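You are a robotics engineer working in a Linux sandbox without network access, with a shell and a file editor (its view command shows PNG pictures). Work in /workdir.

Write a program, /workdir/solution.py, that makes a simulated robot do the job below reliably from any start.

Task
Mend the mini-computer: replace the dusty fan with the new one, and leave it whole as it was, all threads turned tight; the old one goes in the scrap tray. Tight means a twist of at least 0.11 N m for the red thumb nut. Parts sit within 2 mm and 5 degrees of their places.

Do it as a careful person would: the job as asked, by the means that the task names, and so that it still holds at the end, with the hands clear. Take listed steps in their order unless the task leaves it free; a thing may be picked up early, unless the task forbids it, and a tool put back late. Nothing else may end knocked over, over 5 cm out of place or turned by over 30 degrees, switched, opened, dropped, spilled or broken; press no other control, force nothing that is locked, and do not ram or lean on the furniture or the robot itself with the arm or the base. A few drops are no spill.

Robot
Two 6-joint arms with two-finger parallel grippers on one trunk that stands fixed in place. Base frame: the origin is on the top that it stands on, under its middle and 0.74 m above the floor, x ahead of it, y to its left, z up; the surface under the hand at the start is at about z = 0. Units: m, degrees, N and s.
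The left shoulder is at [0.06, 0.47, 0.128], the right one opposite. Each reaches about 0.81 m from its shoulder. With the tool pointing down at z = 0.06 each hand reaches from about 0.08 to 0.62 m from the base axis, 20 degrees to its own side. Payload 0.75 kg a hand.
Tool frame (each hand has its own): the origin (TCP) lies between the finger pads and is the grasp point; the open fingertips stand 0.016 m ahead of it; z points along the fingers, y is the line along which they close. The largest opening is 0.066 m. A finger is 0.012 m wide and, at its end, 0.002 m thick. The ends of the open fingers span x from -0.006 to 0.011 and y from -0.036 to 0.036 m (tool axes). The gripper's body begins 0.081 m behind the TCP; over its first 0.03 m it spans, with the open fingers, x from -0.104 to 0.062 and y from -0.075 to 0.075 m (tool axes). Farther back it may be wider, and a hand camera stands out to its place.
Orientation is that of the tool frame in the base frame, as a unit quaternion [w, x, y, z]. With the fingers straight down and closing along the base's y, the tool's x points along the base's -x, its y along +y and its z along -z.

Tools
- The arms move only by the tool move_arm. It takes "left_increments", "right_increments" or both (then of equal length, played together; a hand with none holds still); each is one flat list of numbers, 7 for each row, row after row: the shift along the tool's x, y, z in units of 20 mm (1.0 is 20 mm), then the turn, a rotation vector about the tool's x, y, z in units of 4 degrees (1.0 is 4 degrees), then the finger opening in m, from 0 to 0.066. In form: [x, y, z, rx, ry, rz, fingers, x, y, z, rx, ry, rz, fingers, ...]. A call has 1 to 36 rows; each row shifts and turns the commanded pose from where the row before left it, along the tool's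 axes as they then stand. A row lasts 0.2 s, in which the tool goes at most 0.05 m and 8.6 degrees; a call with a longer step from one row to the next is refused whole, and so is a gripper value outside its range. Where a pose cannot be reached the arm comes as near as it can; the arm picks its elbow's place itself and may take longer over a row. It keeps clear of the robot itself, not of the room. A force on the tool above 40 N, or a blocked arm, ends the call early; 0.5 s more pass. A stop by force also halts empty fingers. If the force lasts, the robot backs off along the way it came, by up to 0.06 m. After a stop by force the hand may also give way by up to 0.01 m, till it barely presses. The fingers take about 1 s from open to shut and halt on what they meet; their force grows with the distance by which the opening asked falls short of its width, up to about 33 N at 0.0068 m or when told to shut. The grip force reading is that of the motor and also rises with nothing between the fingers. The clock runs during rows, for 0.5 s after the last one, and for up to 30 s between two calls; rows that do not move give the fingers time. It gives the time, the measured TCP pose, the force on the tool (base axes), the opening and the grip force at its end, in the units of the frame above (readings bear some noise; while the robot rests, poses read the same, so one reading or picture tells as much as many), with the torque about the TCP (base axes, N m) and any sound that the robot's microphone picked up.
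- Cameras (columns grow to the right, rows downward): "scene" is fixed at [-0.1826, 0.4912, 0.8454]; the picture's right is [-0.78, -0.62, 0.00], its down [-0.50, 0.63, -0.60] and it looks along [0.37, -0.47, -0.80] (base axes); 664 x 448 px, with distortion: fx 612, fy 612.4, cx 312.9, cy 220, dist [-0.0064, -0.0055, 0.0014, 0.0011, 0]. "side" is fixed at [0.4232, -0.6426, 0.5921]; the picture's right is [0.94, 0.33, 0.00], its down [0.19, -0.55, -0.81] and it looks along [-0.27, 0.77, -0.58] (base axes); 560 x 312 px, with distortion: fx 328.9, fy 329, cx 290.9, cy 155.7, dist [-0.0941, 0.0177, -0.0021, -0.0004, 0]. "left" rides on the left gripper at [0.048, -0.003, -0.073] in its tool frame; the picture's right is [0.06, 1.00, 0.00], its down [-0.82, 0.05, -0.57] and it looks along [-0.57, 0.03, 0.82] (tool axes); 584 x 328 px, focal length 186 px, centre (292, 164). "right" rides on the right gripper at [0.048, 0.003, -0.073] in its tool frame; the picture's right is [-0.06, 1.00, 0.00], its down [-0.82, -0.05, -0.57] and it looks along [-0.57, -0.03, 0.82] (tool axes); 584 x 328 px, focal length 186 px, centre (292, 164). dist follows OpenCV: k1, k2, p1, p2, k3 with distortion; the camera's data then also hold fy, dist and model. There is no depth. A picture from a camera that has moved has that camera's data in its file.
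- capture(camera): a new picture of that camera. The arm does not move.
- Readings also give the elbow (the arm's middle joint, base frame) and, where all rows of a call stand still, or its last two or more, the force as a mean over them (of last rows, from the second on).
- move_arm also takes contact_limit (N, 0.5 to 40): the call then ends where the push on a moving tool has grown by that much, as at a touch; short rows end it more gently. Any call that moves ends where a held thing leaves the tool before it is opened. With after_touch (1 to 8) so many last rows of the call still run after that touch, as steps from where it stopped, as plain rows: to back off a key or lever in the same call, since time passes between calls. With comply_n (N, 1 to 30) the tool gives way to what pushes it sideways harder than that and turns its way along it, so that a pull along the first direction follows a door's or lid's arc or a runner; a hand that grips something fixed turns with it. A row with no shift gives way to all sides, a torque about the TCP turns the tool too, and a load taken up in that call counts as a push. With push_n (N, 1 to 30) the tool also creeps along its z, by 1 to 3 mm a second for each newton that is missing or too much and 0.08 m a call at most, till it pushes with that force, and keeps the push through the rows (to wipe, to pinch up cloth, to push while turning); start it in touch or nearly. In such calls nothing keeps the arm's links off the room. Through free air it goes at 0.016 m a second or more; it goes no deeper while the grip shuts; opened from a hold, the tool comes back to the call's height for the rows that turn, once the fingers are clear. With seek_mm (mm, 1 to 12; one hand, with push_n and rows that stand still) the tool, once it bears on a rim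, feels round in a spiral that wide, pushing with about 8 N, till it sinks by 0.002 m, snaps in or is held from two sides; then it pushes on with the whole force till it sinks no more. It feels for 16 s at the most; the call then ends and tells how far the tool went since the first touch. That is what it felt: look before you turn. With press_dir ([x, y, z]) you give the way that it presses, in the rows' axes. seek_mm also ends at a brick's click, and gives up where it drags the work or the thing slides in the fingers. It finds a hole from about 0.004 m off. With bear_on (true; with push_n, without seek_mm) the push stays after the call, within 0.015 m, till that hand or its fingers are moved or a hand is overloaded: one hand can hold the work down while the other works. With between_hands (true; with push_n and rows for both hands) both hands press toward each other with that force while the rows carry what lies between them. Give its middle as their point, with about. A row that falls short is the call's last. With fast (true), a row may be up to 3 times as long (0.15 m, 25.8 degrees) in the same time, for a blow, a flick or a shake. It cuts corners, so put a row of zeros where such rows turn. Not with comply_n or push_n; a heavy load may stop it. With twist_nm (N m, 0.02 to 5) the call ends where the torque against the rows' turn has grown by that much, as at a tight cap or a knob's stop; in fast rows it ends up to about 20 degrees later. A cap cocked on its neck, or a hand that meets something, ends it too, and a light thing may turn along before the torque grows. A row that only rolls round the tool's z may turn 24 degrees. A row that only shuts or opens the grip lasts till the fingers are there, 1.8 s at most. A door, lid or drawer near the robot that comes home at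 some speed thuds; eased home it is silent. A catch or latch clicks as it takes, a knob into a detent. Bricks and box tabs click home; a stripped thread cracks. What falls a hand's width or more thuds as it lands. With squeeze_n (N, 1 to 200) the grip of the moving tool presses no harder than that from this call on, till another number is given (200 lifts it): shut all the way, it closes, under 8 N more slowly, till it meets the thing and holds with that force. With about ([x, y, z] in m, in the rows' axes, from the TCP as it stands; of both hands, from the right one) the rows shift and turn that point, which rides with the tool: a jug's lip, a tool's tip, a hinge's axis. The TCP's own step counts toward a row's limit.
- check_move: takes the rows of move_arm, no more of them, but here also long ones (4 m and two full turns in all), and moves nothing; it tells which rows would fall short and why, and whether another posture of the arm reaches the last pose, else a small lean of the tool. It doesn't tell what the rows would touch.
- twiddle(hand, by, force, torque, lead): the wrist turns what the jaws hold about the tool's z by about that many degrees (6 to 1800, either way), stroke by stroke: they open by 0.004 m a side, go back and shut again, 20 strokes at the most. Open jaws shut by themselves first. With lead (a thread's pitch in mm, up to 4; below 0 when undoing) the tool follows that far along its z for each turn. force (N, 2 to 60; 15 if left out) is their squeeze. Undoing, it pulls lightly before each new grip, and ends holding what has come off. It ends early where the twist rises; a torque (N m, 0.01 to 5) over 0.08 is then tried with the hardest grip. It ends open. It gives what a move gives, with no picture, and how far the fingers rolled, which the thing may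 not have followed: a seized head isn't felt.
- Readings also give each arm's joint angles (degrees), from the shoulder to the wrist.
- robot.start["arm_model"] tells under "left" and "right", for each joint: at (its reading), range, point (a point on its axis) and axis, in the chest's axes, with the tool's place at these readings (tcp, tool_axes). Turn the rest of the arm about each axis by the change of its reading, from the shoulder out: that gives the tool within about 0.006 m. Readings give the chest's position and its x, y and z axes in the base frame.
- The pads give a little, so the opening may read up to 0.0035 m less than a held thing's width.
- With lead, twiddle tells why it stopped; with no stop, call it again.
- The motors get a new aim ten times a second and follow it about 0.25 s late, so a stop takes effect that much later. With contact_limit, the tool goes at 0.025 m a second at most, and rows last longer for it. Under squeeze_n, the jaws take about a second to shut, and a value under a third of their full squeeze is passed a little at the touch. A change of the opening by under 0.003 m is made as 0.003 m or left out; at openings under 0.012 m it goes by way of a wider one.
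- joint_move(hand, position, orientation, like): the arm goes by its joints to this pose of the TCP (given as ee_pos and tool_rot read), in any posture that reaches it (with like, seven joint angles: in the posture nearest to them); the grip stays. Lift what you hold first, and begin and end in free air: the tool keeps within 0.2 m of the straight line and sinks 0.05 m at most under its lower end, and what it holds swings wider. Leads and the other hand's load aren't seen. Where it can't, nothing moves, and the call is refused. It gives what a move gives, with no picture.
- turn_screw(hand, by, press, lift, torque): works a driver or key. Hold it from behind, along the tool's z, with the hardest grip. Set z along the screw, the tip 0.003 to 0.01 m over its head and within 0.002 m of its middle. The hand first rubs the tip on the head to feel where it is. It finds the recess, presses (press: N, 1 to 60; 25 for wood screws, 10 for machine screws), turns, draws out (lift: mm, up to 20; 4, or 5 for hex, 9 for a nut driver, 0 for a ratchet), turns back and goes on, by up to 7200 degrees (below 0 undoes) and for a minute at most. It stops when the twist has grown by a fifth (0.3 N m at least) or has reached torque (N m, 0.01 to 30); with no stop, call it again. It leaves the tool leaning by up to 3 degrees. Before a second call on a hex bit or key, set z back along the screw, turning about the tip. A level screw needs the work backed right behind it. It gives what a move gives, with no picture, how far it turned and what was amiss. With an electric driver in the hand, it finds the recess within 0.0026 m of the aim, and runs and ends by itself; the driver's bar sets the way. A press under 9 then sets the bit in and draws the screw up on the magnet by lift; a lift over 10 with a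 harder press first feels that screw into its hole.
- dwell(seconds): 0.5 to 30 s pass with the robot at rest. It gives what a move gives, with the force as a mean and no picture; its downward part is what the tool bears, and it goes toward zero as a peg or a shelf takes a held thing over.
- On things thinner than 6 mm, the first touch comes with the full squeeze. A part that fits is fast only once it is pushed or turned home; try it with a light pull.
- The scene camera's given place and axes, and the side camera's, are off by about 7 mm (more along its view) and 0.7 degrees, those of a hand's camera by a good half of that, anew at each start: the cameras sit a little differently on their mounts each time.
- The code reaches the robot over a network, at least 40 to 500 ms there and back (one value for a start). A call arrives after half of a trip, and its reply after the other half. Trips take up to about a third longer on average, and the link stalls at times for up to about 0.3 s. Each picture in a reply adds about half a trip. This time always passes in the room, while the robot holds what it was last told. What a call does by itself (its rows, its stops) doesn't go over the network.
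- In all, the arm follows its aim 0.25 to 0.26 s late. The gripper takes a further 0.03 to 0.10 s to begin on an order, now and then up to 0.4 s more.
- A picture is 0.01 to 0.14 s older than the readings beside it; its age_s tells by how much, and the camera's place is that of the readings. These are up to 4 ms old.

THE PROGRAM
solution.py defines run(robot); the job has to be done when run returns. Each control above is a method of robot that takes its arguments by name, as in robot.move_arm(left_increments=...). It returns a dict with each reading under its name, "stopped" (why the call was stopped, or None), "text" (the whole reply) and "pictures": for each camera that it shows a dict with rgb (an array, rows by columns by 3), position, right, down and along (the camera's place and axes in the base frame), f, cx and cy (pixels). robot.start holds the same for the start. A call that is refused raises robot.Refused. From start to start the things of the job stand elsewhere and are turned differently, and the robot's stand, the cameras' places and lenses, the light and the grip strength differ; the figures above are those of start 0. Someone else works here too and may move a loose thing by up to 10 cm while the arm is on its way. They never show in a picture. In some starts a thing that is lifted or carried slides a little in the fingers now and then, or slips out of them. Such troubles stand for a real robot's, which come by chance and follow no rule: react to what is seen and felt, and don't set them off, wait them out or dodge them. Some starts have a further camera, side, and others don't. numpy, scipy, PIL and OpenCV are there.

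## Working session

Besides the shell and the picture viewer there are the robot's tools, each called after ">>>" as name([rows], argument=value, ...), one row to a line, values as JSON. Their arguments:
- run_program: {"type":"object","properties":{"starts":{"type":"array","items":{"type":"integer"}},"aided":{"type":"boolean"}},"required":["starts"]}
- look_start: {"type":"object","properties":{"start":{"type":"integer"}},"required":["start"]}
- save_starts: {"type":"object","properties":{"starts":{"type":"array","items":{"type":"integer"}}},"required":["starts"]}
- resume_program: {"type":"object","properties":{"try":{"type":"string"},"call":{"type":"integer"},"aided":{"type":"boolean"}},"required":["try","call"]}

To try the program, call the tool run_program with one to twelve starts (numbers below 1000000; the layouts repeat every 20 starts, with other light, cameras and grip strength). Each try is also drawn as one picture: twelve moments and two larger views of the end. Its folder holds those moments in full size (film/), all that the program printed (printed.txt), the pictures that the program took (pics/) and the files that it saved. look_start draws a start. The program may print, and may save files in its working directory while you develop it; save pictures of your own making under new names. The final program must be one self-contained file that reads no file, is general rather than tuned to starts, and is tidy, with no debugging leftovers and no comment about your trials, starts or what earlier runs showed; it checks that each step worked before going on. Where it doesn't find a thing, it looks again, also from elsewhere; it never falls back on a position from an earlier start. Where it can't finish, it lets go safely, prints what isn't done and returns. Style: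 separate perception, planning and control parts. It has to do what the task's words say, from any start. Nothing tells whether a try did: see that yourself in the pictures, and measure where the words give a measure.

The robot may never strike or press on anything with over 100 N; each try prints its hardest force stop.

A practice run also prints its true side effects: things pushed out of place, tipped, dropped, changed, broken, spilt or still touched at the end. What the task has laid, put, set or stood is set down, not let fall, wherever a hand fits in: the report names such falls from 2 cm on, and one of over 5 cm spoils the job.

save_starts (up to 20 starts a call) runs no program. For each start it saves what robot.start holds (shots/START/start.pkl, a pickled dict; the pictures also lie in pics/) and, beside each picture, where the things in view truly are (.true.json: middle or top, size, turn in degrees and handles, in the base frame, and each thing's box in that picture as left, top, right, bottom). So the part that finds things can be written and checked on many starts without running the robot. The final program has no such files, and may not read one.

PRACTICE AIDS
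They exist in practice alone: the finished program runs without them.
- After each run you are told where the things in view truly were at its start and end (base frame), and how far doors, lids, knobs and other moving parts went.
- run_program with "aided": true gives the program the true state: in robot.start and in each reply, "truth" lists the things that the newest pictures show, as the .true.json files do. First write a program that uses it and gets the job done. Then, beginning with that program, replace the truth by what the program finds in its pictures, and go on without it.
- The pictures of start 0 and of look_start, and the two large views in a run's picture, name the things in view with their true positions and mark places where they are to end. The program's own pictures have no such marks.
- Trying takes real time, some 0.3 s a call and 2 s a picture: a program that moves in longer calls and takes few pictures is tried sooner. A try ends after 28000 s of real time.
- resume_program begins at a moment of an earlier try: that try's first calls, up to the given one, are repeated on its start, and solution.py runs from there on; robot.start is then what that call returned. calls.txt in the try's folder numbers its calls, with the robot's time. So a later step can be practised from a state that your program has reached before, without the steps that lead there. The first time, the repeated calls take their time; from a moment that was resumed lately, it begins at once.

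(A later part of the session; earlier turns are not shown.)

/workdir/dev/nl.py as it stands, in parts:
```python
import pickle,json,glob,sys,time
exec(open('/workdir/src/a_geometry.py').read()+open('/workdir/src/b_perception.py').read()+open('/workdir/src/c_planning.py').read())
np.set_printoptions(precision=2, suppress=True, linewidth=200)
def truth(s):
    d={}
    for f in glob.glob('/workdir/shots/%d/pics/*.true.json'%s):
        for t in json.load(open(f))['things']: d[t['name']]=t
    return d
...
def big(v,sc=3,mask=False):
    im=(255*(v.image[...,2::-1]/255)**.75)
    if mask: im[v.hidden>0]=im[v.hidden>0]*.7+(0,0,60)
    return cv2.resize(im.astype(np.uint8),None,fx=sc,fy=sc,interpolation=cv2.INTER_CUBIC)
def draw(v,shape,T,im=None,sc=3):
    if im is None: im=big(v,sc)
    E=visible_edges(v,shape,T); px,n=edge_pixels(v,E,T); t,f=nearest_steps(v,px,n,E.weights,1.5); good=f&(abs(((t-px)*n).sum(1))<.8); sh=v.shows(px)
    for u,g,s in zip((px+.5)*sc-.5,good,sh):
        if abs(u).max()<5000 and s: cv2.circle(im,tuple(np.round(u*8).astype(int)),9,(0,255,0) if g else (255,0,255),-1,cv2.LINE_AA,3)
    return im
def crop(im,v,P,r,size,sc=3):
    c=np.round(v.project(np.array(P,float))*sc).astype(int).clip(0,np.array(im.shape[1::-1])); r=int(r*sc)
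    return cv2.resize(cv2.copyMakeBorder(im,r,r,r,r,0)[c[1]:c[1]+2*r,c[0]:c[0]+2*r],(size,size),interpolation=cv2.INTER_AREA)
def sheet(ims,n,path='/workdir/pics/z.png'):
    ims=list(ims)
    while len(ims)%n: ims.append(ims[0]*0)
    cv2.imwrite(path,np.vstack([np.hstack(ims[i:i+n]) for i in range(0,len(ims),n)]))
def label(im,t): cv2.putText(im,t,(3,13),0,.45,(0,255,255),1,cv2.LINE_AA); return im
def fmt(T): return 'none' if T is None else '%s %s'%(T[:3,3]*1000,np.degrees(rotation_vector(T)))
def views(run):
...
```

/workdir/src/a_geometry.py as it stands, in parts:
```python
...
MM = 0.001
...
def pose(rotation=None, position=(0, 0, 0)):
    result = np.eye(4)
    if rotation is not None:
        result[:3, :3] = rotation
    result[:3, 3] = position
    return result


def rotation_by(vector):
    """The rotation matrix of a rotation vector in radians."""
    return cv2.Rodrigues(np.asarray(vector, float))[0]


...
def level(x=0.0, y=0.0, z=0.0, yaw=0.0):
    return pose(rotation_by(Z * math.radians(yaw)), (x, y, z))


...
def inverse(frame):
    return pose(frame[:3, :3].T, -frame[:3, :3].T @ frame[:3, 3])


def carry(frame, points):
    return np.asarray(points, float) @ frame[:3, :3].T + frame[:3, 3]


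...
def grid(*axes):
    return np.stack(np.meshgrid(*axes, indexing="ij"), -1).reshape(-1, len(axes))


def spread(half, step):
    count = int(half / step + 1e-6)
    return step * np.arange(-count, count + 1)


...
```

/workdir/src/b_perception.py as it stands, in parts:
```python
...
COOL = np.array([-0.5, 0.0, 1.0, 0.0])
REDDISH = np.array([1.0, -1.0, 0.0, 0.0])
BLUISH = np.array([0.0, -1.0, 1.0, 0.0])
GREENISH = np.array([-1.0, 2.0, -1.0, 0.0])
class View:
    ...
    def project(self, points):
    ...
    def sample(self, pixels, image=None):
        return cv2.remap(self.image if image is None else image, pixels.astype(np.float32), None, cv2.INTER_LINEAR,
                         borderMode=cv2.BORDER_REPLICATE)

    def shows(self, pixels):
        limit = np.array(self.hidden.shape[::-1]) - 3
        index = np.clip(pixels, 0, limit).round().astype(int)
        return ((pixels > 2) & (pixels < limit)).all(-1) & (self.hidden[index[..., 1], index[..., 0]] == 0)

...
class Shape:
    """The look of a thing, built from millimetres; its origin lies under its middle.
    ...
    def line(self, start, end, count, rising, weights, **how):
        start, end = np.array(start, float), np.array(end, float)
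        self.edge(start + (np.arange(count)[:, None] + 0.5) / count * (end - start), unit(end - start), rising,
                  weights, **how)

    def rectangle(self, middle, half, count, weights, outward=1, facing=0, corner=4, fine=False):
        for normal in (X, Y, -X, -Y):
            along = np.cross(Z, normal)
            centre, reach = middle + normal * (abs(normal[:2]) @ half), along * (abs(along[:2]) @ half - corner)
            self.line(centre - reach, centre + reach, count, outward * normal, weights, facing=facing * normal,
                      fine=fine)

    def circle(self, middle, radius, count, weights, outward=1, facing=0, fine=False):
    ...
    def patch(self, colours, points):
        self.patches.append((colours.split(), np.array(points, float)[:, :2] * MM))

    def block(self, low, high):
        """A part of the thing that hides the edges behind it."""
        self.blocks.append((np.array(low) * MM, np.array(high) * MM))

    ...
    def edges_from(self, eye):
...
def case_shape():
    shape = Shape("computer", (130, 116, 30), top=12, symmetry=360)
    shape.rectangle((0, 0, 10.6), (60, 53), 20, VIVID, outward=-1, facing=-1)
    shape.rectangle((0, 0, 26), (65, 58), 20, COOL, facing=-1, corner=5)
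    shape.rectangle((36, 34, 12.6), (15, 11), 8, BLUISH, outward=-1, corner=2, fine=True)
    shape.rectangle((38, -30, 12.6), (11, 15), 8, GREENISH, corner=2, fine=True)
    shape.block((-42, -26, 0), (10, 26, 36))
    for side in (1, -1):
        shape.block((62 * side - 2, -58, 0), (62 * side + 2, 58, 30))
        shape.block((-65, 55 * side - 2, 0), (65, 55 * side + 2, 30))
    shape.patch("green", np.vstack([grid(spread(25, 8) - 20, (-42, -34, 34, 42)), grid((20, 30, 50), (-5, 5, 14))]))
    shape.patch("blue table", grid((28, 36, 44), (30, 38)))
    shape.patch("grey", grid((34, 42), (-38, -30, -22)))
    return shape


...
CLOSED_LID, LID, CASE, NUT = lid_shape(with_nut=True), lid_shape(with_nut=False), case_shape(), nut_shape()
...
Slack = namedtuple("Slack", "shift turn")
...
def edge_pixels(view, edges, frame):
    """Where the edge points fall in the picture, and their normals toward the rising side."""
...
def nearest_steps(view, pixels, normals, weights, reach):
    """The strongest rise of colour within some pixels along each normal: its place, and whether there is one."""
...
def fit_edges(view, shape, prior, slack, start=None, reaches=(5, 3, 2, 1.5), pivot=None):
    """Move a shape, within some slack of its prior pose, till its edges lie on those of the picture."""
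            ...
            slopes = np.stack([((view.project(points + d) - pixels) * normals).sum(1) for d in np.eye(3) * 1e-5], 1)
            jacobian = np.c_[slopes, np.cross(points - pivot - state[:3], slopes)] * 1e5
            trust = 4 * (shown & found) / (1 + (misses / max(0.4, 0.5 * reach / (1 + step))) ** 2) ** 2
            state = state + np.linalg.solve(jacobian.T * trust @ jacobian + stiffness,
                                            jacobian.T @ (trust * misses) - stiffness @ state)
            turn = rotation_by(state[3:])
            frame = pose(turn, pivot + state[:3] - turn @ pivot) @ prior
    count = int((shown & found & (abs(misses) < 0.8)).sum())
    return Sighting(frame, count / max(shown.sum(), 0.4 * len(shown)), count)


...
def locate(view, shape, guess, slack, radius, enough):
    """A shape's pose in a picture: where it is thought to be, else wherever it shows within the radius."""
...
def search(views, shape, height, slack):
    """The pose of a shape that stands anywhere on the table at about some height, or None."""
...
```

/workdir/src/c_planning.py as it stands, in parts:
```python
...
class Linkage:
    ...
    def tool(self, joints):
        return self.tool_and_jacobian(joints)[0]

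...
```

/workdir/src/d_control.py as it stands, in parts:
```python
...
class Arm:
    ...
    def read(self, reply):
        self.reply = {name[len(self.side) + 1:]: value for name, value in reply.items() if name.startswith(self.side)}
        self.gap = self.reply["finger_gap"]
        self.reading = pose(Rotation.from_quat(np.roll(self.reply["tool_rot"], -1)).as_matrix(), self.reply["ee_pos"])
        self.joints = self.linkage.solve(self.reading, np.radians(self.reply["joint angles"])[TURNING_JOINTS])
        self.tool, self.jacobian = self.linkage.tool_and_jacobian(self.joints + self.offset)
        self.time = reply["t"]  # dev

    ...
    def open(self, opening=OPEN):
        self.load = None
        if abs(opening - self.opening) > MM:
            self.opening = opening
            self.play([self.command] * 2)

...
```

View /workdir/pics/z.png

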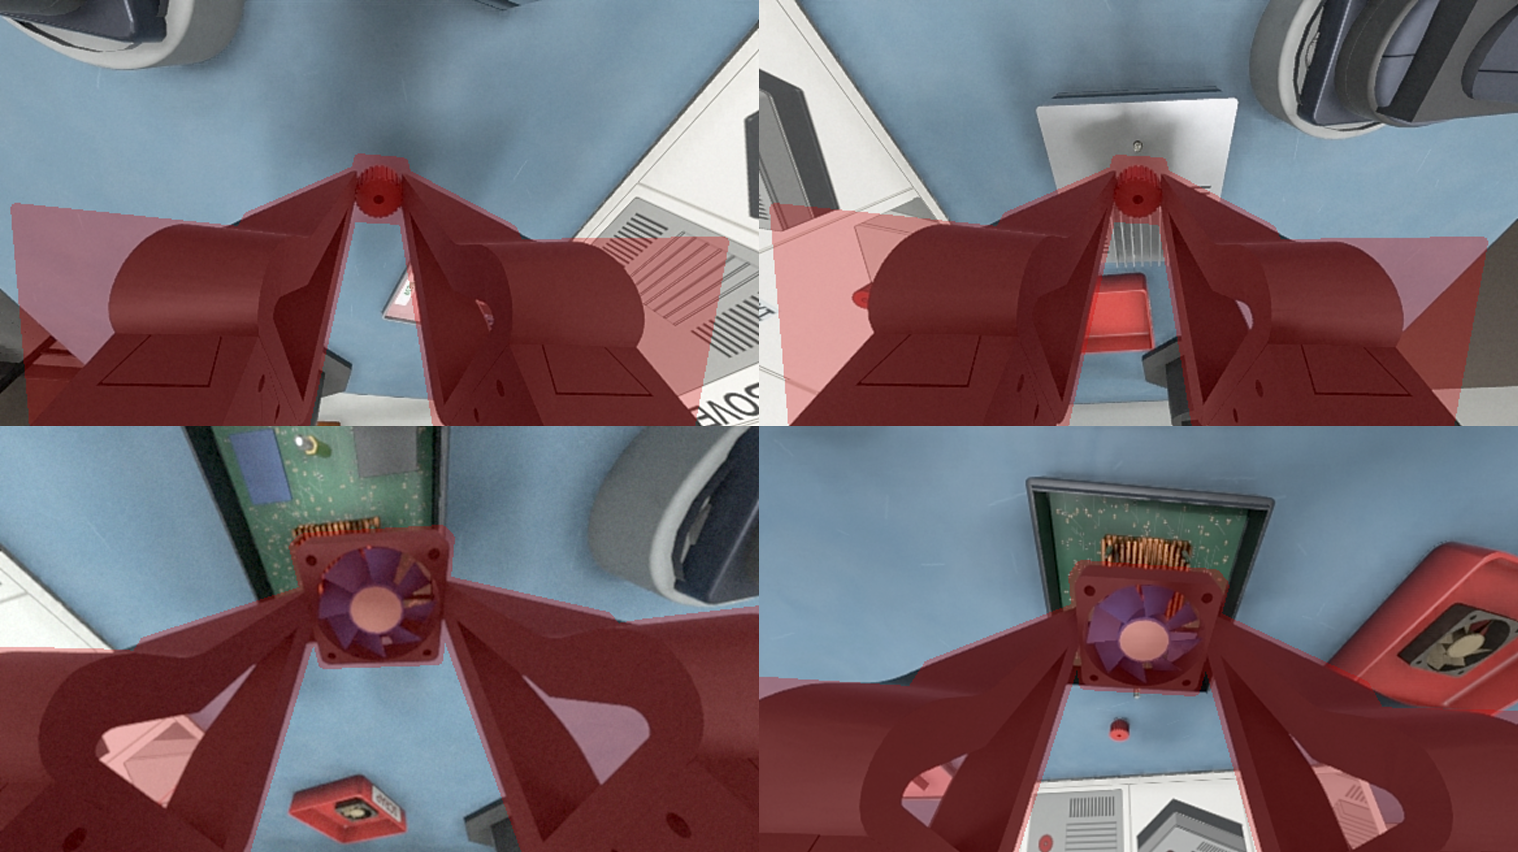

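```bash
cd /workdir && sed -n '/=== put_lid_on/,/=== put_nut_on/p' runs/017_start4/out.txt | cut -c1-170 | tail -26; grep -n "see computer" runs/017_start1/out.txt | tail -8; grep -n "see computer" runs/017_start2/out.txt | tail -4; cat > dev/t21.py <<'E'
exec(open('/workdir/dev/nl.py').read())
V=views('017_start4')
L=[(i,v) for i,v in enumerate(V) if v.load and v.load[0]=='lid']
print([(i,v.d['call'],round(v.tool[2,3]*1000)) for i,v in L])
ims=[]
for i,v in L[-4:]:
    im=big(v,6); ims.append(label(crop(im,v,carry(v.tool@v.load[1],[.04,0,.023]),25,380,6),str(i)))
sheet([np.hstack(ims),cv2.resize(big(L[-1][1],2),(1520,854))[:500]],1)
E
python3 dev/t21.py
```

```text
278 483 r go 1 [ 437.95 -290.73   63.15] err [ 2.69  0.74  3.38  0.37 -0.59 -0.05] cj [-0.02 -2.32 -1.1   0.07  0.11  0.1 ]
279 486 r go 1 [ 435.26 -291.47  112.78] err [-0.99  0.01  1.09  0.03 -0.05 -0.13] cj [-0.1  -2.58 -0.94  0.3   0.16 -0.08]
280 486 held lid 0.76 88 <7.5 0.0 41.8 y180.0 t-0.2,-0.0>
281 490 r go 1 [299.26 -91.4  113.83] err [ 0.48  1.03  1.7   0.29 -0.22 -0.1 ] cj [ 0.21 -0.11 -1.1  -0.11  0.07  0.07]
282 490 held lid 0.72 84 <7.6 0.0 41.8 y-179.7 t-0.0,0.1>
283 492 r go 1 [299.35 -91.32  98.85] err [1.31 1.29 0.32 0.04 0.05 0.2 ] cj [-0.18  0.2  -0.86  0.37  0.21 -0.24]
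284 492 held lid 0.74 86 <7.6 0.0 41.8 y-179.7 t-0.0,0.1>
285 493 r go 1 [299.37 -91.33  83.85] err [0.27 0.17 0.83 0.1  0.06 0.23] cj [-0.25  0.16 -0.96  0.48  0.3  -0.57]
286 493 held lid 0.72 84 <7.6 0.0 41.8 y-179.8 t-0.1,0.1>
286 493 r aim 0 miss [ 0.67  0.81 -0.06] turn 0.19 cj [-0.25  0.16 -0.96  0.48  0.3  -0.57]
287 499 r aim 1 miss [-1.52  0.46 -0.27] turn 0.20 cj [-0.04 -0.31 -0.92  0.18  0.27 -0.19]
288 505 r aim 2 miss [ 0.68 -0.2   0.11] turn 0.04 cj [ 0.05 -0.47 -0.7  -0.2  -0.05 -0.01]
289 510 r aim 3 miss [-0.52  0.32 -0.11] turn -0.06 cj [ 0.1  -0.49 -0.76 -0.14  0.01  0.08]
290 516 r aim 4 miss [-0.8  -0.9   0.06] turn 0.04 cj [ 0.12 -0.5  -0.8  -0.13  0.38  0.06]
290 516 seated at 68.92
291 517 sink [299.92 -91.95  75.35] to 74.92 lean -0.12 [-2.5, -5.3, -1.2]
292 518 sink [299.92 -91.85  74.66] to 74.92 lean 0.05 [0.9, 1.8, 2.9]
293 520 sink [300.33 -91.45  71.25] to 64.92 lean 0.24 [-1.5, -3.5, 0.5]
294 521 sink [300.24 -91.45  69.65] to 64.92 lean 0.57 [-3.8, -7.4, 6.2]
295 522 sink [300.33 -91.45  68.76] to 64.92 lean 0.87 [-3.8, -4.2, 8.7]
296 524 sink [300.43 -91.44  68.57] to 64.92 lean 1.20 [-8.1, -10.9, 12.4]
296 524 placed <0.8 -0.3 26.7 y0.2 t-1.6,-0.1>
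299 529 r go 1 [300.13 -89.94  99.68] err [-1.88  0.62 -4.41 -0.94  0.45 -0.07] cj [ 0.26 -1.75 -1.51 -0.24  0.68  0.58]
300 529 see lid 0.97 203 <303.5 -97.2 27.4 y-54.4 t-0.4,0.4> v52
300 529 lid sits <-0.3 -0.1 27.4 y0.2 t-0.5,-0.1>
300 529 === put_nut_on
94:131 225 see computer 0.97 159 <176.8 -44.7 0.3 y-103.9 t-1.3,1.0> v19
96:133 228 see computer 0.93 128 <180.2 -41.1 0.0 y-103.7 t-0.0,-0.1> v20
98:136 231 see computer 0.91 115 <179.8 -41.1 0.1 y-103.8 t0.2,0.0> v21
139:188 313 see computer 0.50 33 <198.1 -58.5 -0.8 y-100.8 t0.6,-1.3> v31
174:235 388 see computer 0.65 41 <203.2 -33.0 -0.4 y-101.0 t0.7,-0.5> v37
208:278 457 see computer 0.64 45 <203.3 -31.9 -0.5 y-101.2 t0.4,-0.2> v43
241:319 523 see computer 0.69 47 <203.4 -31.9 -0.9 y-101.3 t0.2,-0.2> v49
278:364 596 see computer 0.68 49 <203.5 -31.6 -0.5 y-101.1 t0.0,-0.7> v55
110:143 252 see computer 0.98 122 <170.6 124.2 -0.4 y-18.9 t0.3,-1.0> v24
112:145 254 see computer 0.98 115 <169.4 123.3 -0.5 y-18.8 t0.1,-0.1> v25
114:147 257 see computer 0.97 98 <169.5 123.3 -0.1 y-18.6 t-0.1,0.2> v26
153:194 328 see computer 0.40 19 <169.5 122.9 0.0 y-18.8 t0.1,0.3> v36
[(17, 119, 109), (18, 122, 85), (48, 280, 112), (49, 282, 112), (50, 284, 99), (51, 286, 83)]
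```

View /workdir/pics/z.png

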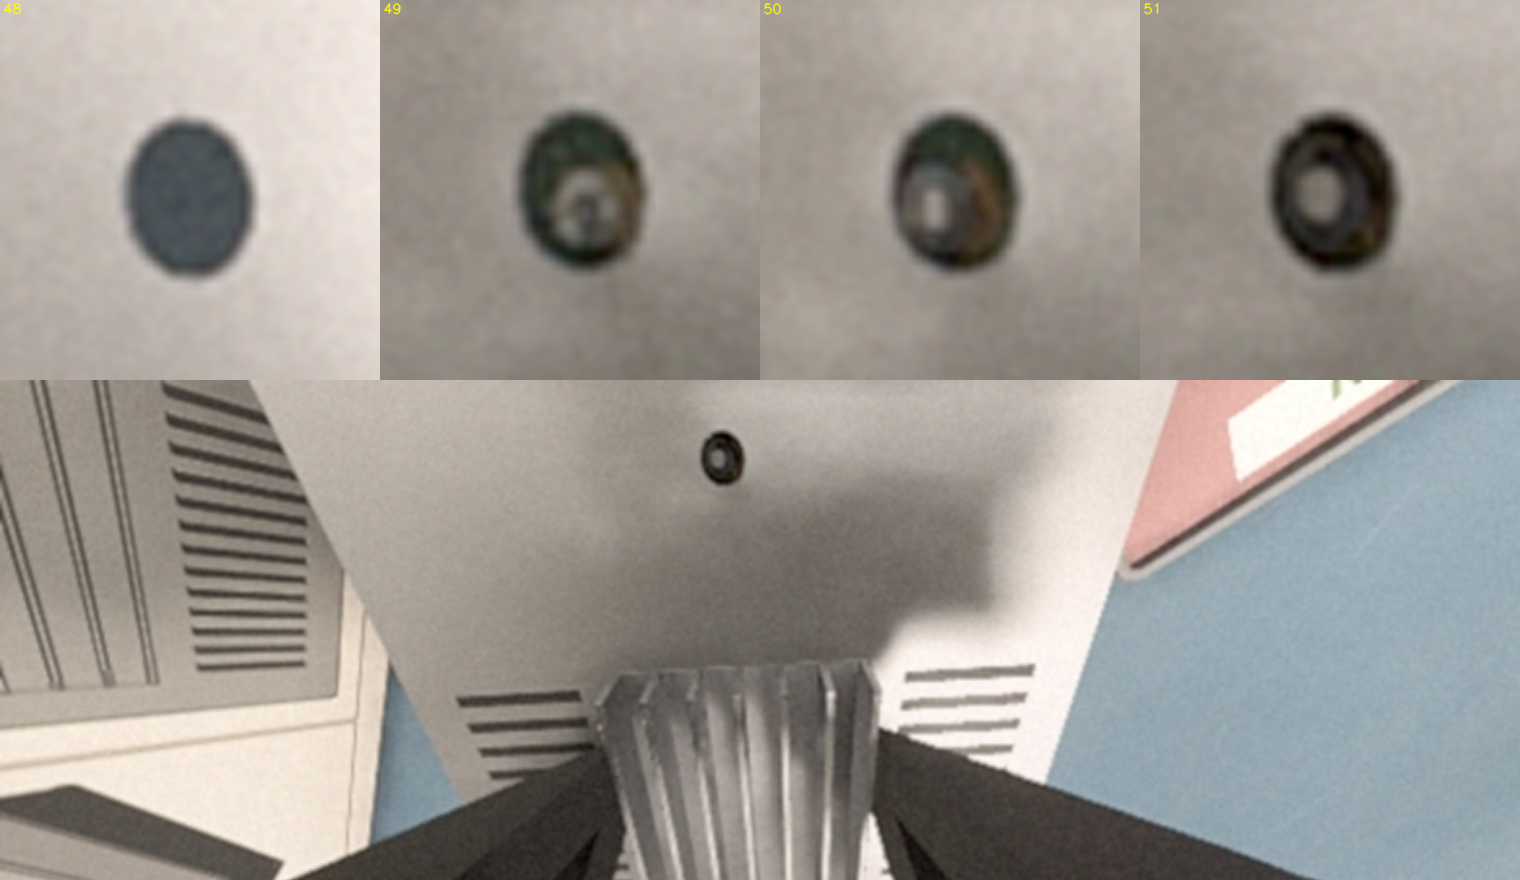

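```bash
cd /workdir && python3 - <<'E'
import re
p='src/b_perception.py'; s=open(p).read()
s=s.replace("count / max(shown.sum(), 0.4 * len(shown)), count)","count / max(shown.sum(), 0.15 * len(shown), 30), count)")
open(p,'w').write(s)
E
cat > dev/t22.py <<'E'
exec(open('/workdir/dev/nl.py').read())
LOOSE=Slack(15*MM,(5,5,10))
ims=[]
for run,i,shape,T in (('017_start1',31,CASE,level(.2034,-.0319,0,-101.1)),('017_start1',37,CASE,level(.2034,-.0319,0,-101.1)),('017_start2',36,CASE,level(.1695,.1233,0,-18.6)),('018_start3',4,LID,level(.1392,.0813,.027,-93.9))):
    v=views(run)[i]; f=fit_edges(v,shape,T,LOOSE); print(run,i,f.share,f.count,fmt(f.frame),v.truth['mini-computer']['centre'])
    ims.append(draw(v,shape,f.frame,big(v,3))[:540,500:1260])
sheet(ims,2)
print(views('017_start1')[20].truth['mini-computer'])
E
python3 dev/t22.py
```

```text
017_start1 31 0.5425531914893617 51 [203.28 -32.08  -0.43] [   1.08   -0.46 -101.04] [0.195, -0.034, 0.029]
017_start1 37 0.6153846153846154 40 [203.54 -31.71  -0.39] [   0.78    0.35 -101.13] [0.195, -0.034, 0.029]
017_start2 36 0.6333333333333333 19 [169.36 123.01   0.06] [  0.02   0.2  -18.75] [0.171, 0.124, 0.029]
018_start3 4 0.953125 61 [139.35  81.13  26.91] [  0.08  -0.38 -93.9 ] [0.133, 0.079, 0.029]
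{'name': 'mini-computer', 'centre': [0.195, -0.034, 0.029], 'size': [0.13, 0.116, 0.058], 'yaw': -100.0, 'tilt': 0, 'foot_top_z': [0.0, 0.058]}
```

View /workdir/pics/z.png

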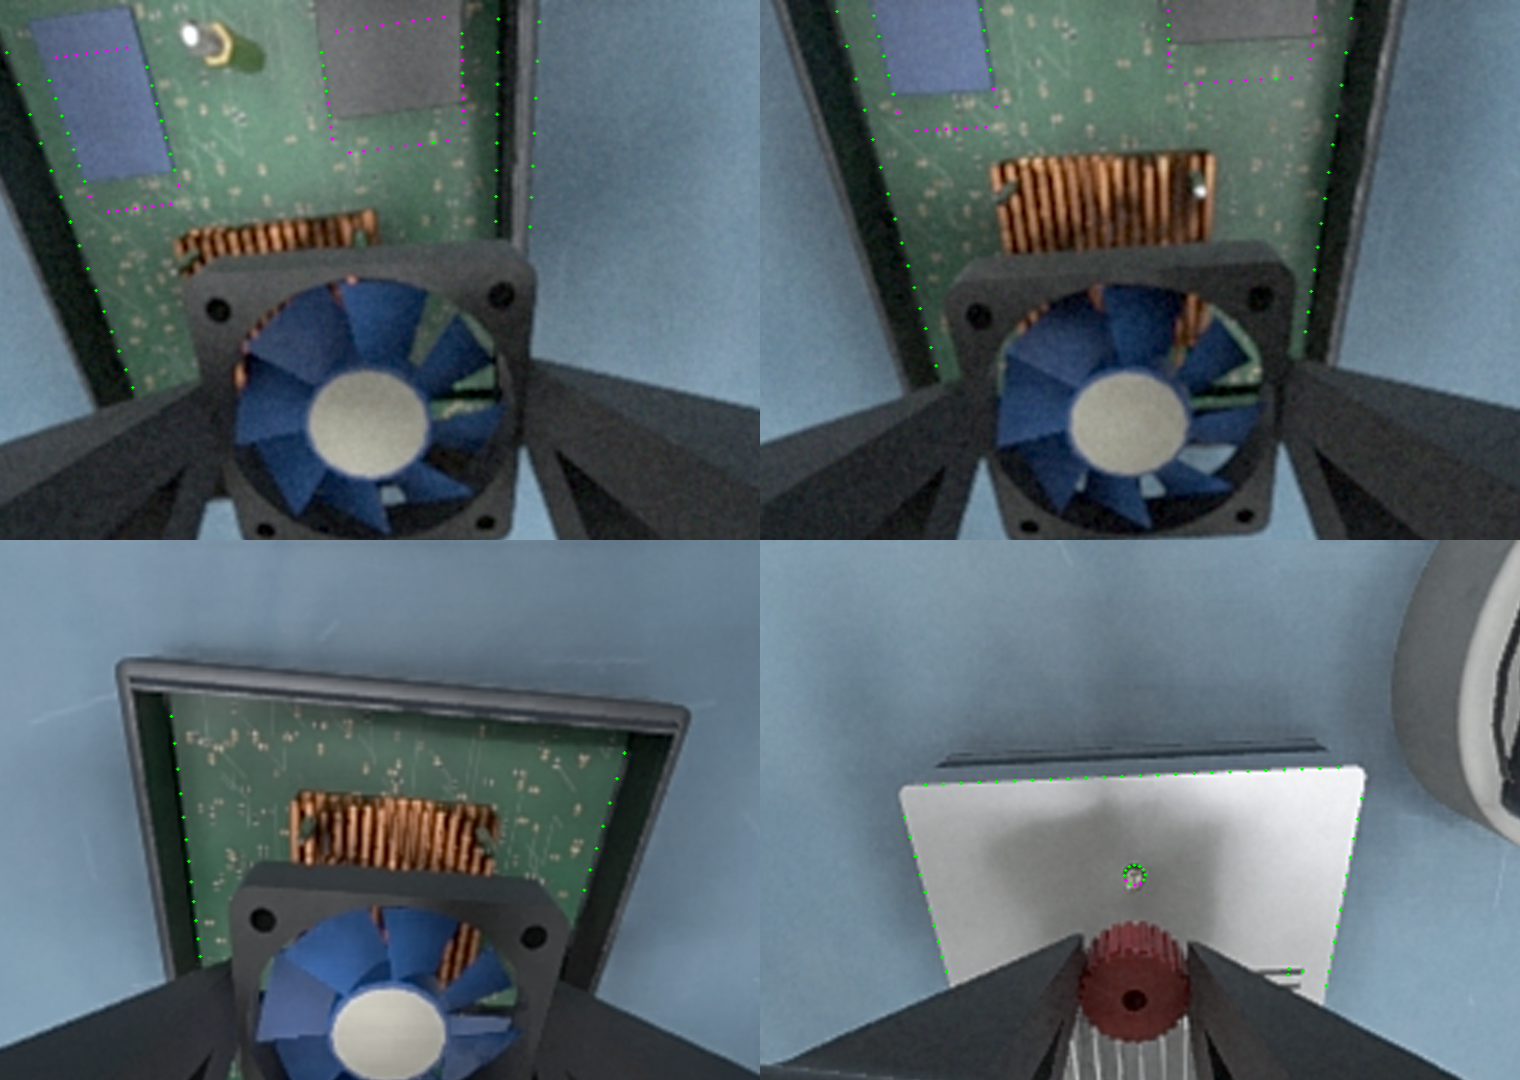

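```bash
cd /workdir && grep -n "see computer" runs/017_start3/out.txt runs/017_start4/out.txt runs/016_start1/out.txt | cut -c1-120; cat > dev/t23.py <<'E'
exec(open('/workdir/dev/nl.py').read())
LOOSE=Slack(15*MM,(5,5,10))
def ortho(v,T,z,sc=5):
    xs=np.arange(-75,75,1/sc)*MM; ys=np.arange(-68,68,1/sc)*MM
    P=carry(T,grid(xs,ys,[z]).reshape(len(xs),len(ys),3)); px=v.project(P)
    im=v.sample(px)[...,2::-1]; im=(255*(im/255)**.7).astype(np.uint8).copy()
    for k in range(-70,71,10):
        cv2.line(im,(0,(k+75)*sc),(8,(k+75)*sc),(0,255,255)); cv2.line(im,((k+68)*sc,0),((k+68)*sc,8),(0,255,255))
    return im
v=views('017_start1')[31]
T=level(.2034,-.0319,0,-101.1)@level(x=.007)
f=fit_edges(v,CASE,T,LOOSE); print(f.share,f.count,fmt(f.frame))
v2=views('017_start1')[37]; f2=fit_edges(v2,CASE,T,LOOSE); print(f2.share,f2.count,fmt(f2.frame))
sheet([ortho(v,f.frame,.030),ortho(v2,f2.frame,.023)],2)
E
python3 dev/t23.py
```

```text
runs/017_start3/out.txt:89:128 224 see computer 0.85 140 <138.9 83.1 2.7 y-94.4 t-0.4,0.9> v18
runs/017_start3/out.txt:91:130 227 see computer 0.95 110 <139.0 83.5 -2.0 y-94.1 t-0.4,-0.0> v19
runs/017_start3/out.txt:93:132 229 see computer 0.93 100 <138.8 84.1 -1.1 y-94.2 t-0.4,-0.4> v20
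runs/017_start3/out.txt:122:158 275 see computer 0.94 154 <126.4 75.2 2.2 y-98.8 t1.2,3.4> v26
runs/017_start3/out.txt:137:173 300 see computer 0.95 86 <145.1 69.0 0.7 y-99.1 t-1.4,0.4> v31
runs/017_start3/out.txt:140:175 302 see computer 0.92 68 <146.2 73.2 0.8 y-99.1 t-0.7,-0.2> v32
runs/017_start3/out.txt:143:177 304 see computer 0.97 69 <145.9 74.9 0.3 y-99.1 t-0.2,0.2> v33
runs/017_start3/out.txt:161:195 345 see computer 0.99 112 <146.3 75.3 0.5 y-99.1 t0.4,-0.1> v34
runs/017_start4/out.txt:93:138 245 see computer 0.08 7 <43.8 103.5 -14.3 y-95.0 t-0.2,-1.0> v19
runs/017_start4/out.txt:101:147 261 see computer 0.96 119 <305.6 -92.5 1.1 y-54.7 t1.2,0.4> v20
runs/017_start4/out.txt:103:149 264 see computer 0.88 88 <306.3 -96.0 -0.7 y-54.9 t-0.0,-0.6> v21
runs/017_start4/out.txt:105:151 267 see computer 0.88 66 <305.7 -95.9 -0.5 y-54.9 t0.1,-0.2> v22
runs/017_start4/out.txt:172:239 423 see computer 0.86 61 <304.7 -97.2 -0.7 y-54.1 t0.0,-1.2> v37
runs/017_start4/out.txt:175:241 425 see computer 0.87 62 <302.4 -97.0 -0.7 y-54.6 t-0.1,-0.6> v38
runs/017_start4/out.txt:178:243 427 see computer 0.77 51 <302.1 -97.1 -0.7 y-54.7 t0.1,0.2> v39
runs/017_start4/out.txt:193:258 456 see computer 0.89 104 <301.6 -96.8 0.2 y-54.6 t-0.2,0.9> v40
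runs/017_start4/out.txt:199:261 458 see computer 0.95 117 <303.7 -96.3 0.8 y-54.4 t0.4,0.5> v42
runs/017_start4/out.txt:201:263 460 see computer 0.84 101 <304.6 -96.9 0.2 y-54.4 t-0.1,-0.1> v43
runs/017_start4/out.txt:203:265 462 see computer 0.82 85 <304.4 -96.9 0.1 y-54.6 t0.2,-0.3> v44
0.9404761904761905 79 [201.99 -38.6   -0.48] [   0.95   -0.5  -101.06]
0.9454545454545454 52 [202.21 -38.14  -0.42] [   0.9     0.13 -101.04]
```

View /workdir/pics/z.png

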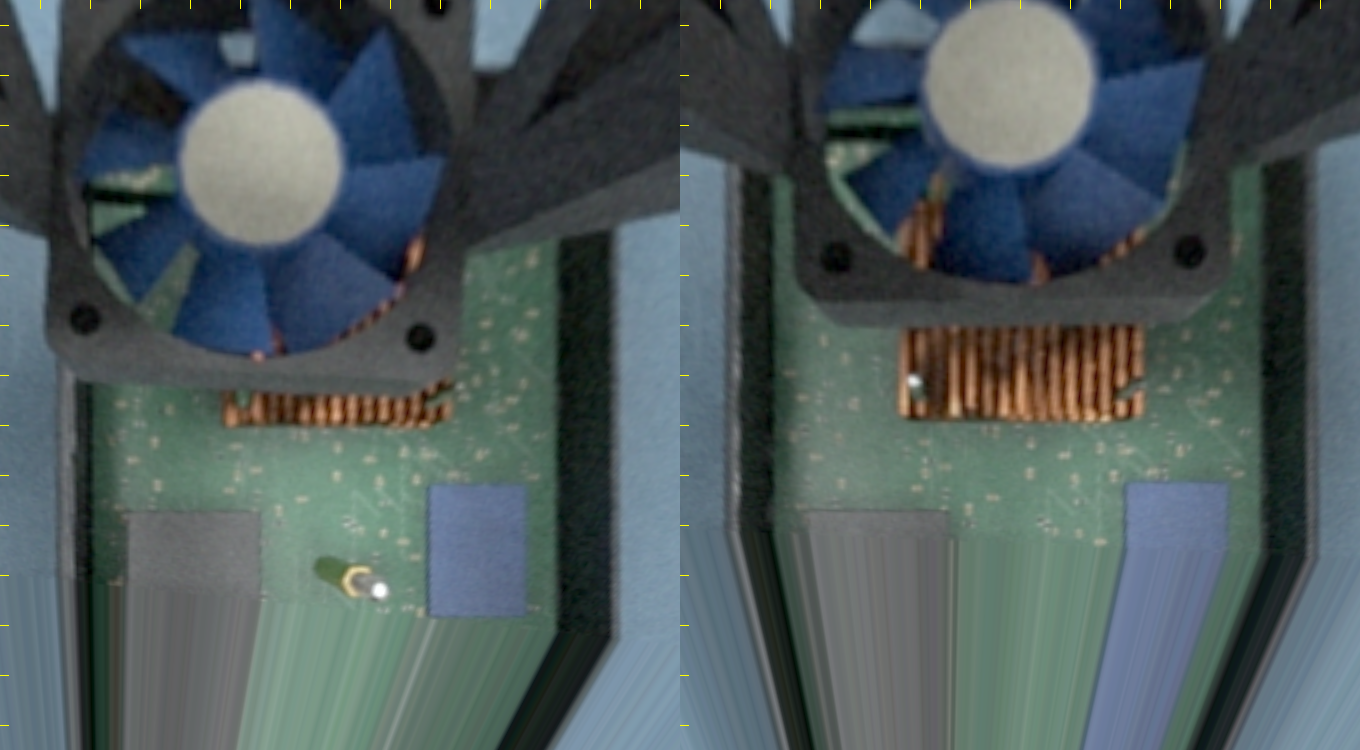

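```bash
cd /workdir && cat >> dev/nl.py <<'E'
import re
def logged(run,name):
    """(view index, share, frame) of the logged sightings"""
    out=[]
    for l in open('/workdir/runs/%s/out.txt'%run):
        m=re.search(r'see %s ([\d.]+) \d+ <(\S+) (\S+) (\S+) y(\S+) t(\S+),(\S+)> v(\d+)'%name,l)
        if m:
            s,x,y,z,yaw,a,b,i=map(float,m.groups()); out.append((int(i),s,pose(rotation_by(np.radians([a,b,0])),np.array([x,y,z])*MM)@level(yaw=yaw)))
    return out
E
cat > dev/t24.py <<'E'
exec(open('/workdir/dev/nl.py').read())
LOOSE=Slack(15*MM,(5,5,10))
rows=[]
for run in ('017_start1','017_start2','017_start3','017_start4'):
    V=views(run)
    for i,s,T in logged(run,'computer'):
        if s<.84: continue
        v=V[i]; T=fit_edges(v,CASE,T,LOOSE).frame; eye=carry(inverse(T),v.camera[:3,3])
        S=Shape('x',(1,1,1),0,360); S.rectangle((0,0,28),(63.5,56.5),20,COOL,corner=12); E=S.edges_from(eye)
        px,n=edge_pixels(v,E,T); t,f=nearest_steps(v,px,n,E.weights,5); f&=v.shows(px)
        per=((v.project(carry(T,E.point+E.rising*MM))-px)*n).sum(1); d=((t-px)*n).sum(1)/per
        sight=E.point-eye; tan=(sight*E.rising).sum(1)/-sight[:,2]
        rows+=[(abs(r[0])>.5,a,b) for r,a,b,k in zip(E.rising,tan,d,f) if k]
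rows=np.array(rows)
for isx in (1,0):
    for lo in np.arange(-.6,1.4,.1):
        m=(rows[:,0]==isx)&(rows[:,1]>=lo)&(rows[:,1]<lo+.1)
        if m.sum()>4: print('x' if isx else 'y','%.2f'%(lo+.05),m.sum(),np.percentile(rows[m,2],[25,50,75])+(63.5 if isx else 56.5))
E
python3 dev/t24.py
```

```text
x -0.05 120 [61.7  64.6  64.93]
x 0.05 80 [63.48 64.9  64.97]
x 0.15 13 [64.75 64.78 64.8 ]
x 0.55 40 [62.08 62.41 62.69]
x 0.65 120 [62.51 62.82 63.05]
x 0.75 40 [62.91 63.07 63.16]
x 0.85 21 [62.98 63.06 63.09]
x 0.95 81 [63.54 63.73 64.01]
x 1.15 40 [63.69 64.28 64.71]
x 1.25 20 [65.02 65.13 65.24]
y 0.25 111 [56.05 57.49 57.61]
y 0.35 217 [56.09 57.32 57.52]
y 0.45 274 [57.08 57.35 57.46]
y 0.55 88 [57.07 57.27 57.39]
```

```bash
cd /workdir && cat > dev/t24.py <<'E'
exec(open('/workdir/dev/nl.py').read())
LOOSE=Slack(15*MM,(5,5,10))
rows=[]; ims=[]
for run in ('017_start1','017_start2','017_start3','017_start4'):
    V=views(run)
    L=logged(run,'computer')
    if run=='017_start1': L=[(i,1,T@level(x=.007)) if i>31 else (i,s,T) for i,s,T in L]
    if run=='017_start2': L=[(i,1,T) for i,s,T in L]
    for i,s,T in L:
        if s<.75: continue
        v=V[i]; T=fit_edges(v,CASE,T,LOOSE).frame; eye=carry(inverse(T),v.camera[:3,3])
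        S=Shape('x',(1,1,1),0,360); S.rectangle((-16,0,18),(24.5,24.5),20,REDDISH,outward=-1,corner=3); E=S.edges_from(eye)
        px,n=edge_pixels(v,E,T); t,f=nearest_steps(v,px,n,E.weights,5); f&=v.shows(px)
        per=((v.project(carry(T,E.point-E.rising*MM))-px)*n).sum(1); d=((t-px)*n).sum(1)/per
        sight=E.point-eye; tan=(sight*-E.rising).sum(1)/-sight[:,2]
        rows+=[(abs(r[0])>.5,a,b,v.load is not None) for r,a,b,k in zip(E.rising,tan,d,f) if k]
        ims.append(label(crop(big(v,3),v,carry(T,[-.016,0,.02]),55,190),run[-1]+' %d'%i))
rows=np.array(rows)
for ld in (1,0):
  for isx in (1,0):
    for lo in np.arange(-.6,1.4,.05):
        m=(rows[:,0]==isx)&(rows[:,1]>=lo)&(rows[:,1]<lo+.05)&(rows[:,3]==ld)
        if m.sum()>9: print('nofan' if ld else 'fan','x' if isx else 'y','%.3f'%(lo+.025),m.sum(),np.percentile(rows[m,2],[25,50,75])+24.5)
sheet(ims[:32],8)
E
python3 dev/t24.py
```

```text
nofan x -0.225 118 [25.03 25.32 25.5 ]
nofan x -0.175 20 [24.5  25.07 25.35]
nofan x -0.125 60 [24.27 24.52 24.74]
nofan x -0.075 20 [23.97 24.07 24.35]
nofan y 0.125 27 [24.9  24.97 25.04]
nofan y 0.175 12 [24.89 25.11 25.28]
nofan y 0.225 34 [25.61 25.75 25.88]
fan x -0.275 20 [25.19 25.25 25.34]
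fan x -0.225 102 [24.94 25.58 25.89]
fan x -0.175 75 [25.48 25.7  25.89]
fan x -0.125 69 [24.12 24.93 25.4 ]
fan x -0.075 18 [22.06 22.53 23.89]
fan x -0.025 20 [23.81 24.85 25.15]
fan x 0.275 17 [28.67 28.91 28.97]
fan x 0.425 11 [21.99 23.13 24.68]
fan x 0.475 30 [21.35 25.83 26.3 ]
fan x 0.525 18 [21.19 21.52 22.18]
fan x 0.625 11 [21.22 22.04 25.84]
fan y 0.075 78 [24.98 25.4  26.56]
fan y 0.125 126 [26.66 27.18 27.73]
fan y 0.175 156 [25.18 27.55 28.18]
fan y 0.225 24 [22.32 22.41 22.58]
```

View /workdir/pics/z.png

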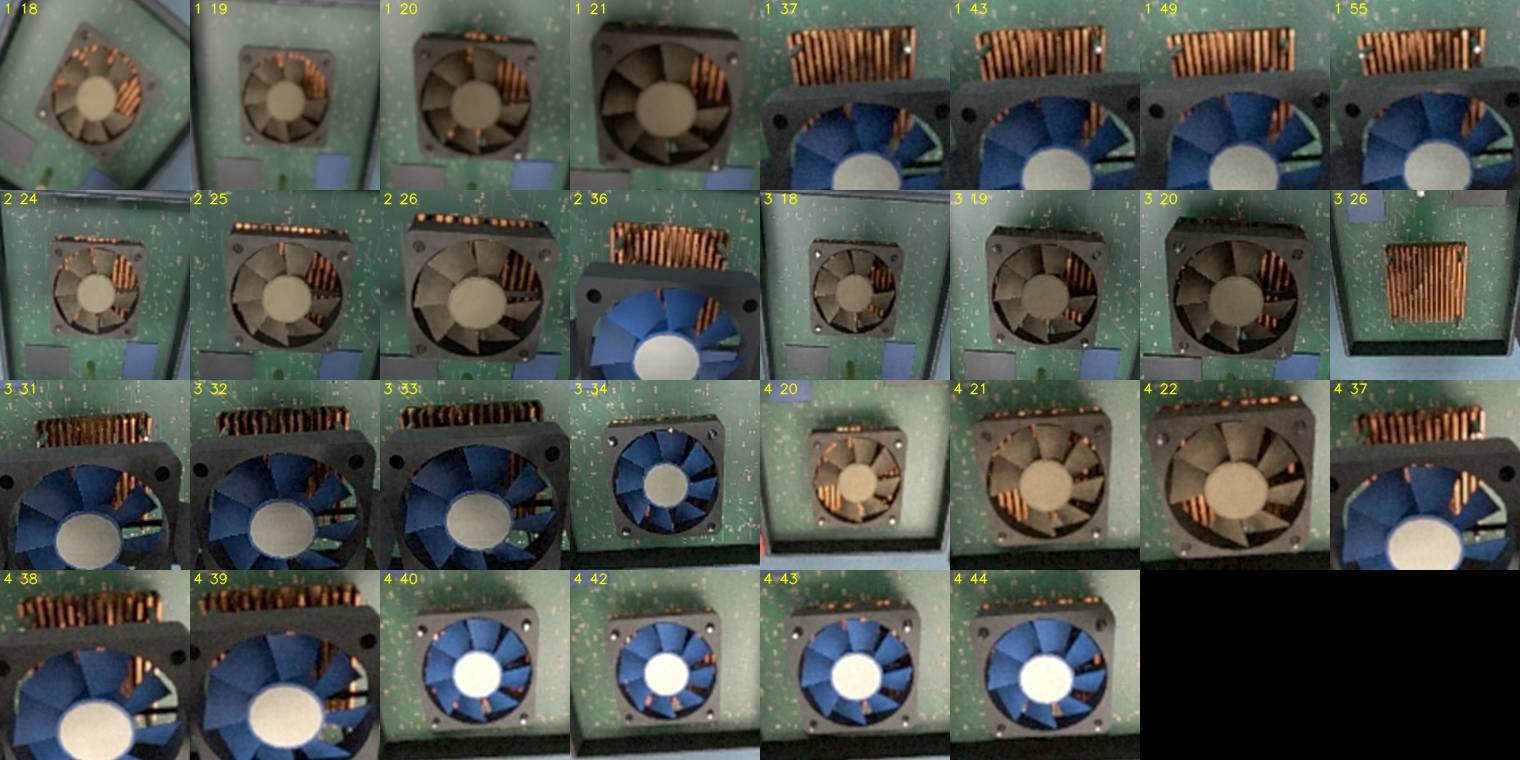

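```bash
cd /workdir && python3 - <<'E'
p='src/b_perception.py'; s=open(p).read()
s=s.replace('''    def rectangle(self, middle, half, count, weights, outward=1, facing=0, corner=4, fine=False):
        for normal in (X, Y, -X, -Y):
            along = np.cross(Z, normal)
            centre, reach = middle + normal * (abs(normal[:2]) @ half), along * (abs(along[:2]) @ half - corner)
            self.line(centre - reach, centre + reach, count, outward * normal, weights, facing=facing * normal,
                      fine=fine)
''','''    def rectangle(self, middle, half, count, weights, outward=1, facing=0, upward=0.0, corner=4, fine=False):
        for normal in (X, Y, -X, -Y):
            along = np.cross(Z, normal)
            centre, reach = middle + normal * (abs(normal[:2]) @ half), along * (abs(along[:2]) @ half - corner)
            self.line(centre - reach, centre + reach, count, outward * normal, weights,
                      facing=facing * normal + upward * Z, fine=fine)
''')
old=s[s.index('    shape.rectangle((0, 0, 26), (65, 58)'):s.index('    shape.patch("green", np.vstack([grid(spread(25, 8)')]
s=s.replace(old,'''    shape.rectangle((0, 0, 26.6), (65, 58), 20, COOL, facing=-1, upward=0.15, corner=6)
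    shape.rectangle((0, 0, 30), (61.8, 55), 20, COOL, facing=-1, upward=-0.7, corner=6)
    shape.rectangle((-16, 0, 10.6), (23.6, 24), 12, REDDISH, outward=-1, facing=1, upward=-0.1, corner=2)
    shape.rectangle((36, 34, 12.6), (15, 11), 8, BLUISH, outward=-1, corner=2)
    shape.rectangle((38, -30, 12.6), (11, 15), 8, GREENISH, corner=2)
    shape.block((-40, -24, 10.7), (8, 24, 35))
    for side in (1, -1):
        shape.block((61.5 * side - 1.5, -56, 0), (61.5 * side + 1.5, 56, 29.9))
        shape.block((-63, 54.5 * side - 1.5, 0), (63, 54.5 * side + 1.5, 29.9))
''').replace("shape.block((-40, -24, 10.7), (8, 24, 35))","shape.block((-39, -23.5, 0), (7, 23.5, 35))")
open(p,'w').write(s)
E
cat > dev/t25.py <<'E'
exec(open('/workdir/dev/nl.py').read())
from multiprocessing import Pool
LOOSE=Slack(15*MM,(5,5,10))
jobs=[]
for run in ('017_start1','017_start2','017_start3','017_start4'):
    V=views(run)
    L=logged(run,'computer')
    if run=='017_start1': L=[(i,1,T@level(x=.007)) if i>31 else (i,s,T) for i,s,T in L]
    if run=='017_start2': L=[(i,1,T) for i,s,T in L]
    jobs+=[(run,i,V[i],T) for i,s,T in L if s>.75]
def one(j):
    run,i,v,T=j; cv2.setNumThreads(1); f=fit_edges(v,CASE,T,LOOSE); rng=np.random.default_rng(i); errs=[]; sh=[]
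    for k in range(8):
        g=locate(v,CASE,level(*rng.normal(0,.006,2))@f.frame@level(yaw=rng.normal(0,2)),LOOSE,0.0,0.85)
        errs.append(np.linalg.norm((carry(g.frame,[-.016,0,.023])-carry(f.frame,[-.016,0,.023]))[:2])/MM); sh.append(g.share)
    return '%s v%d %s %.2f %d d%s errs %s min share %.2f'%(run,i,'L' if v.load else ' ',f.share,f.count,(inverse(T)@f.frame)[:3,3]/MM,np.sort(errs)[-3:],min(sh))
print(*Pool(8).map(one,jobs),sep='\n')
E
nproc; time python3 dev/t25.py
```

```text
2
017_start1 v18   0.83 171 d[ 0.1  -0.15 -0.96] errs [0.2 0.2 0.2] min share 0.85
017_start1 v19   0.97 197 d[-0.1   0.03  0.14] errs [0.05 0.05 0.07] min share 0.96
017_start1 v20   0.90 178 d[-0.17 -0.13 -0.05] errs [0.01 0.01 0.01] min share 0.89
017_start1 v21   0.85 157 d[-0.07 -0.04 -0.02] errs [0.01 1.38 1.38] min share 0.68
017_start1 v37 L 0.96 88 d[-1.56 -0.   -0.12] errs [0.01 0.01 0.02] min share 0.96
017_start1 v43 L 0.96 91 d[-0.06 -0.03 -0.06] errs [0.01 0.01 0.02] min share 0.96
017_start1 v49 L 1.00 84 d[-0.46 -0.05  0.13] errs [ 0.01  2.44 10.31] min share 0.83
017_start1 v55 L 0.96 92 d[-0.    0.09 -0.01] errs [0.02 0.02 0.02] min share 0.96
017_start2 v24   0.97 209 d[ 0.12 -0.05 -0.06] errs [0.01 0.01 0.01] min share 0.96
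017_start2 v25   0.97 193 d[0.19 0.05 0.08] errs [0. 0. 0.] min share 0.96
017_start2 v26   0.94 172 d[0.1  0.02 0.19] errs [0.   0.   0.01] min share 0.94
017_start2 v36 L 1.00 73 d[0.08 0.05 0.14] errs [0.01 0.01 0.01] min share 1.00
017_start3 v18   0.91 178 d[ 1.56 -0.37 -2.75] errs [0.   0.01 0.01] min share 0.90
017_start3 v19   0.93 182 d[ 0.08 -0.01  0.09] errs [0.01 0.01 0.02] min share 0.93
017_start3 v20   0.91 166 d[0.33 0.   0.14] errs [0.01 0.01 0.01] min share 0.91
017_start3 v26   0.94 197 d[ 0.07 -0.01  0.23] errs [0. 0. 0.] min share 0.94
017_start3 v31 L 0.95 123 d[ 0.06 -0.03  0.19] errs [0.01 0.01 0.01] min share 0.95
017_start3 v32 L 0.90 99 d[ 0.04 -0.01  0.25] errs [0.01 0.01 0.02] min share 0.90
017_start3 v33 L 0.92 99 d[ 0.14 -0.07  0.23] errs [0.03 0.03 0.03] min share 0.93
017_start3 v34   0.95 144 d[0.02 0.05 0.08] errs [0.01 0.01 0.07] min share 0.85
017_start4 v20   0.80 155 d[ 0.02  0.04 -0.06] errs [0.01 0.02 0.02] min share 0.81
017_start4 v21   0.86 135 d[0.2  0.04 0.08] errs [0.01 0.01 0.02] min share 0.85
017_start4 v22   0.86 121 d[-0.03  0.05  0.06] errs [0.   0.01 0.01] min share 0.85
017_start4 v37 L 0.89 96 d[0.04 0.16 0.37] errs [0.17 0.2  0.2 ] min share 0.89
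017_start4 v38 L 0.85 90 d[ 0.14 -0.07  0.07] errs [0.06 0.07 0.07] min share 0.85
017_start4 v39 L 0.80 73 d[ 0.07 -0.08  0.05] errs [0.01 0.01 0.01] min share 0.79
017_start4 v40   0.83 151 d[ 0.02 -0.06 -0.16] errs [0.01 0.02 5.13] min share 0.69
017_start4 v42   0.85 144 d[ 0.   -0.   -0.18] errs [0.1  0.11 1.05] min share 0.56
017_start4 v43   0.85 151 d[ 0.27 -0.06  0.04] errs [0.   0.01 0.01] min share 0.85
017_start4 v44   0.85 147 d[ 0.07  0.05 -0.03] errs [0.01 0.01 0.04] min share 0.85
real	0m18.071s
user	0m30.775s
sys	0m0.853s
```

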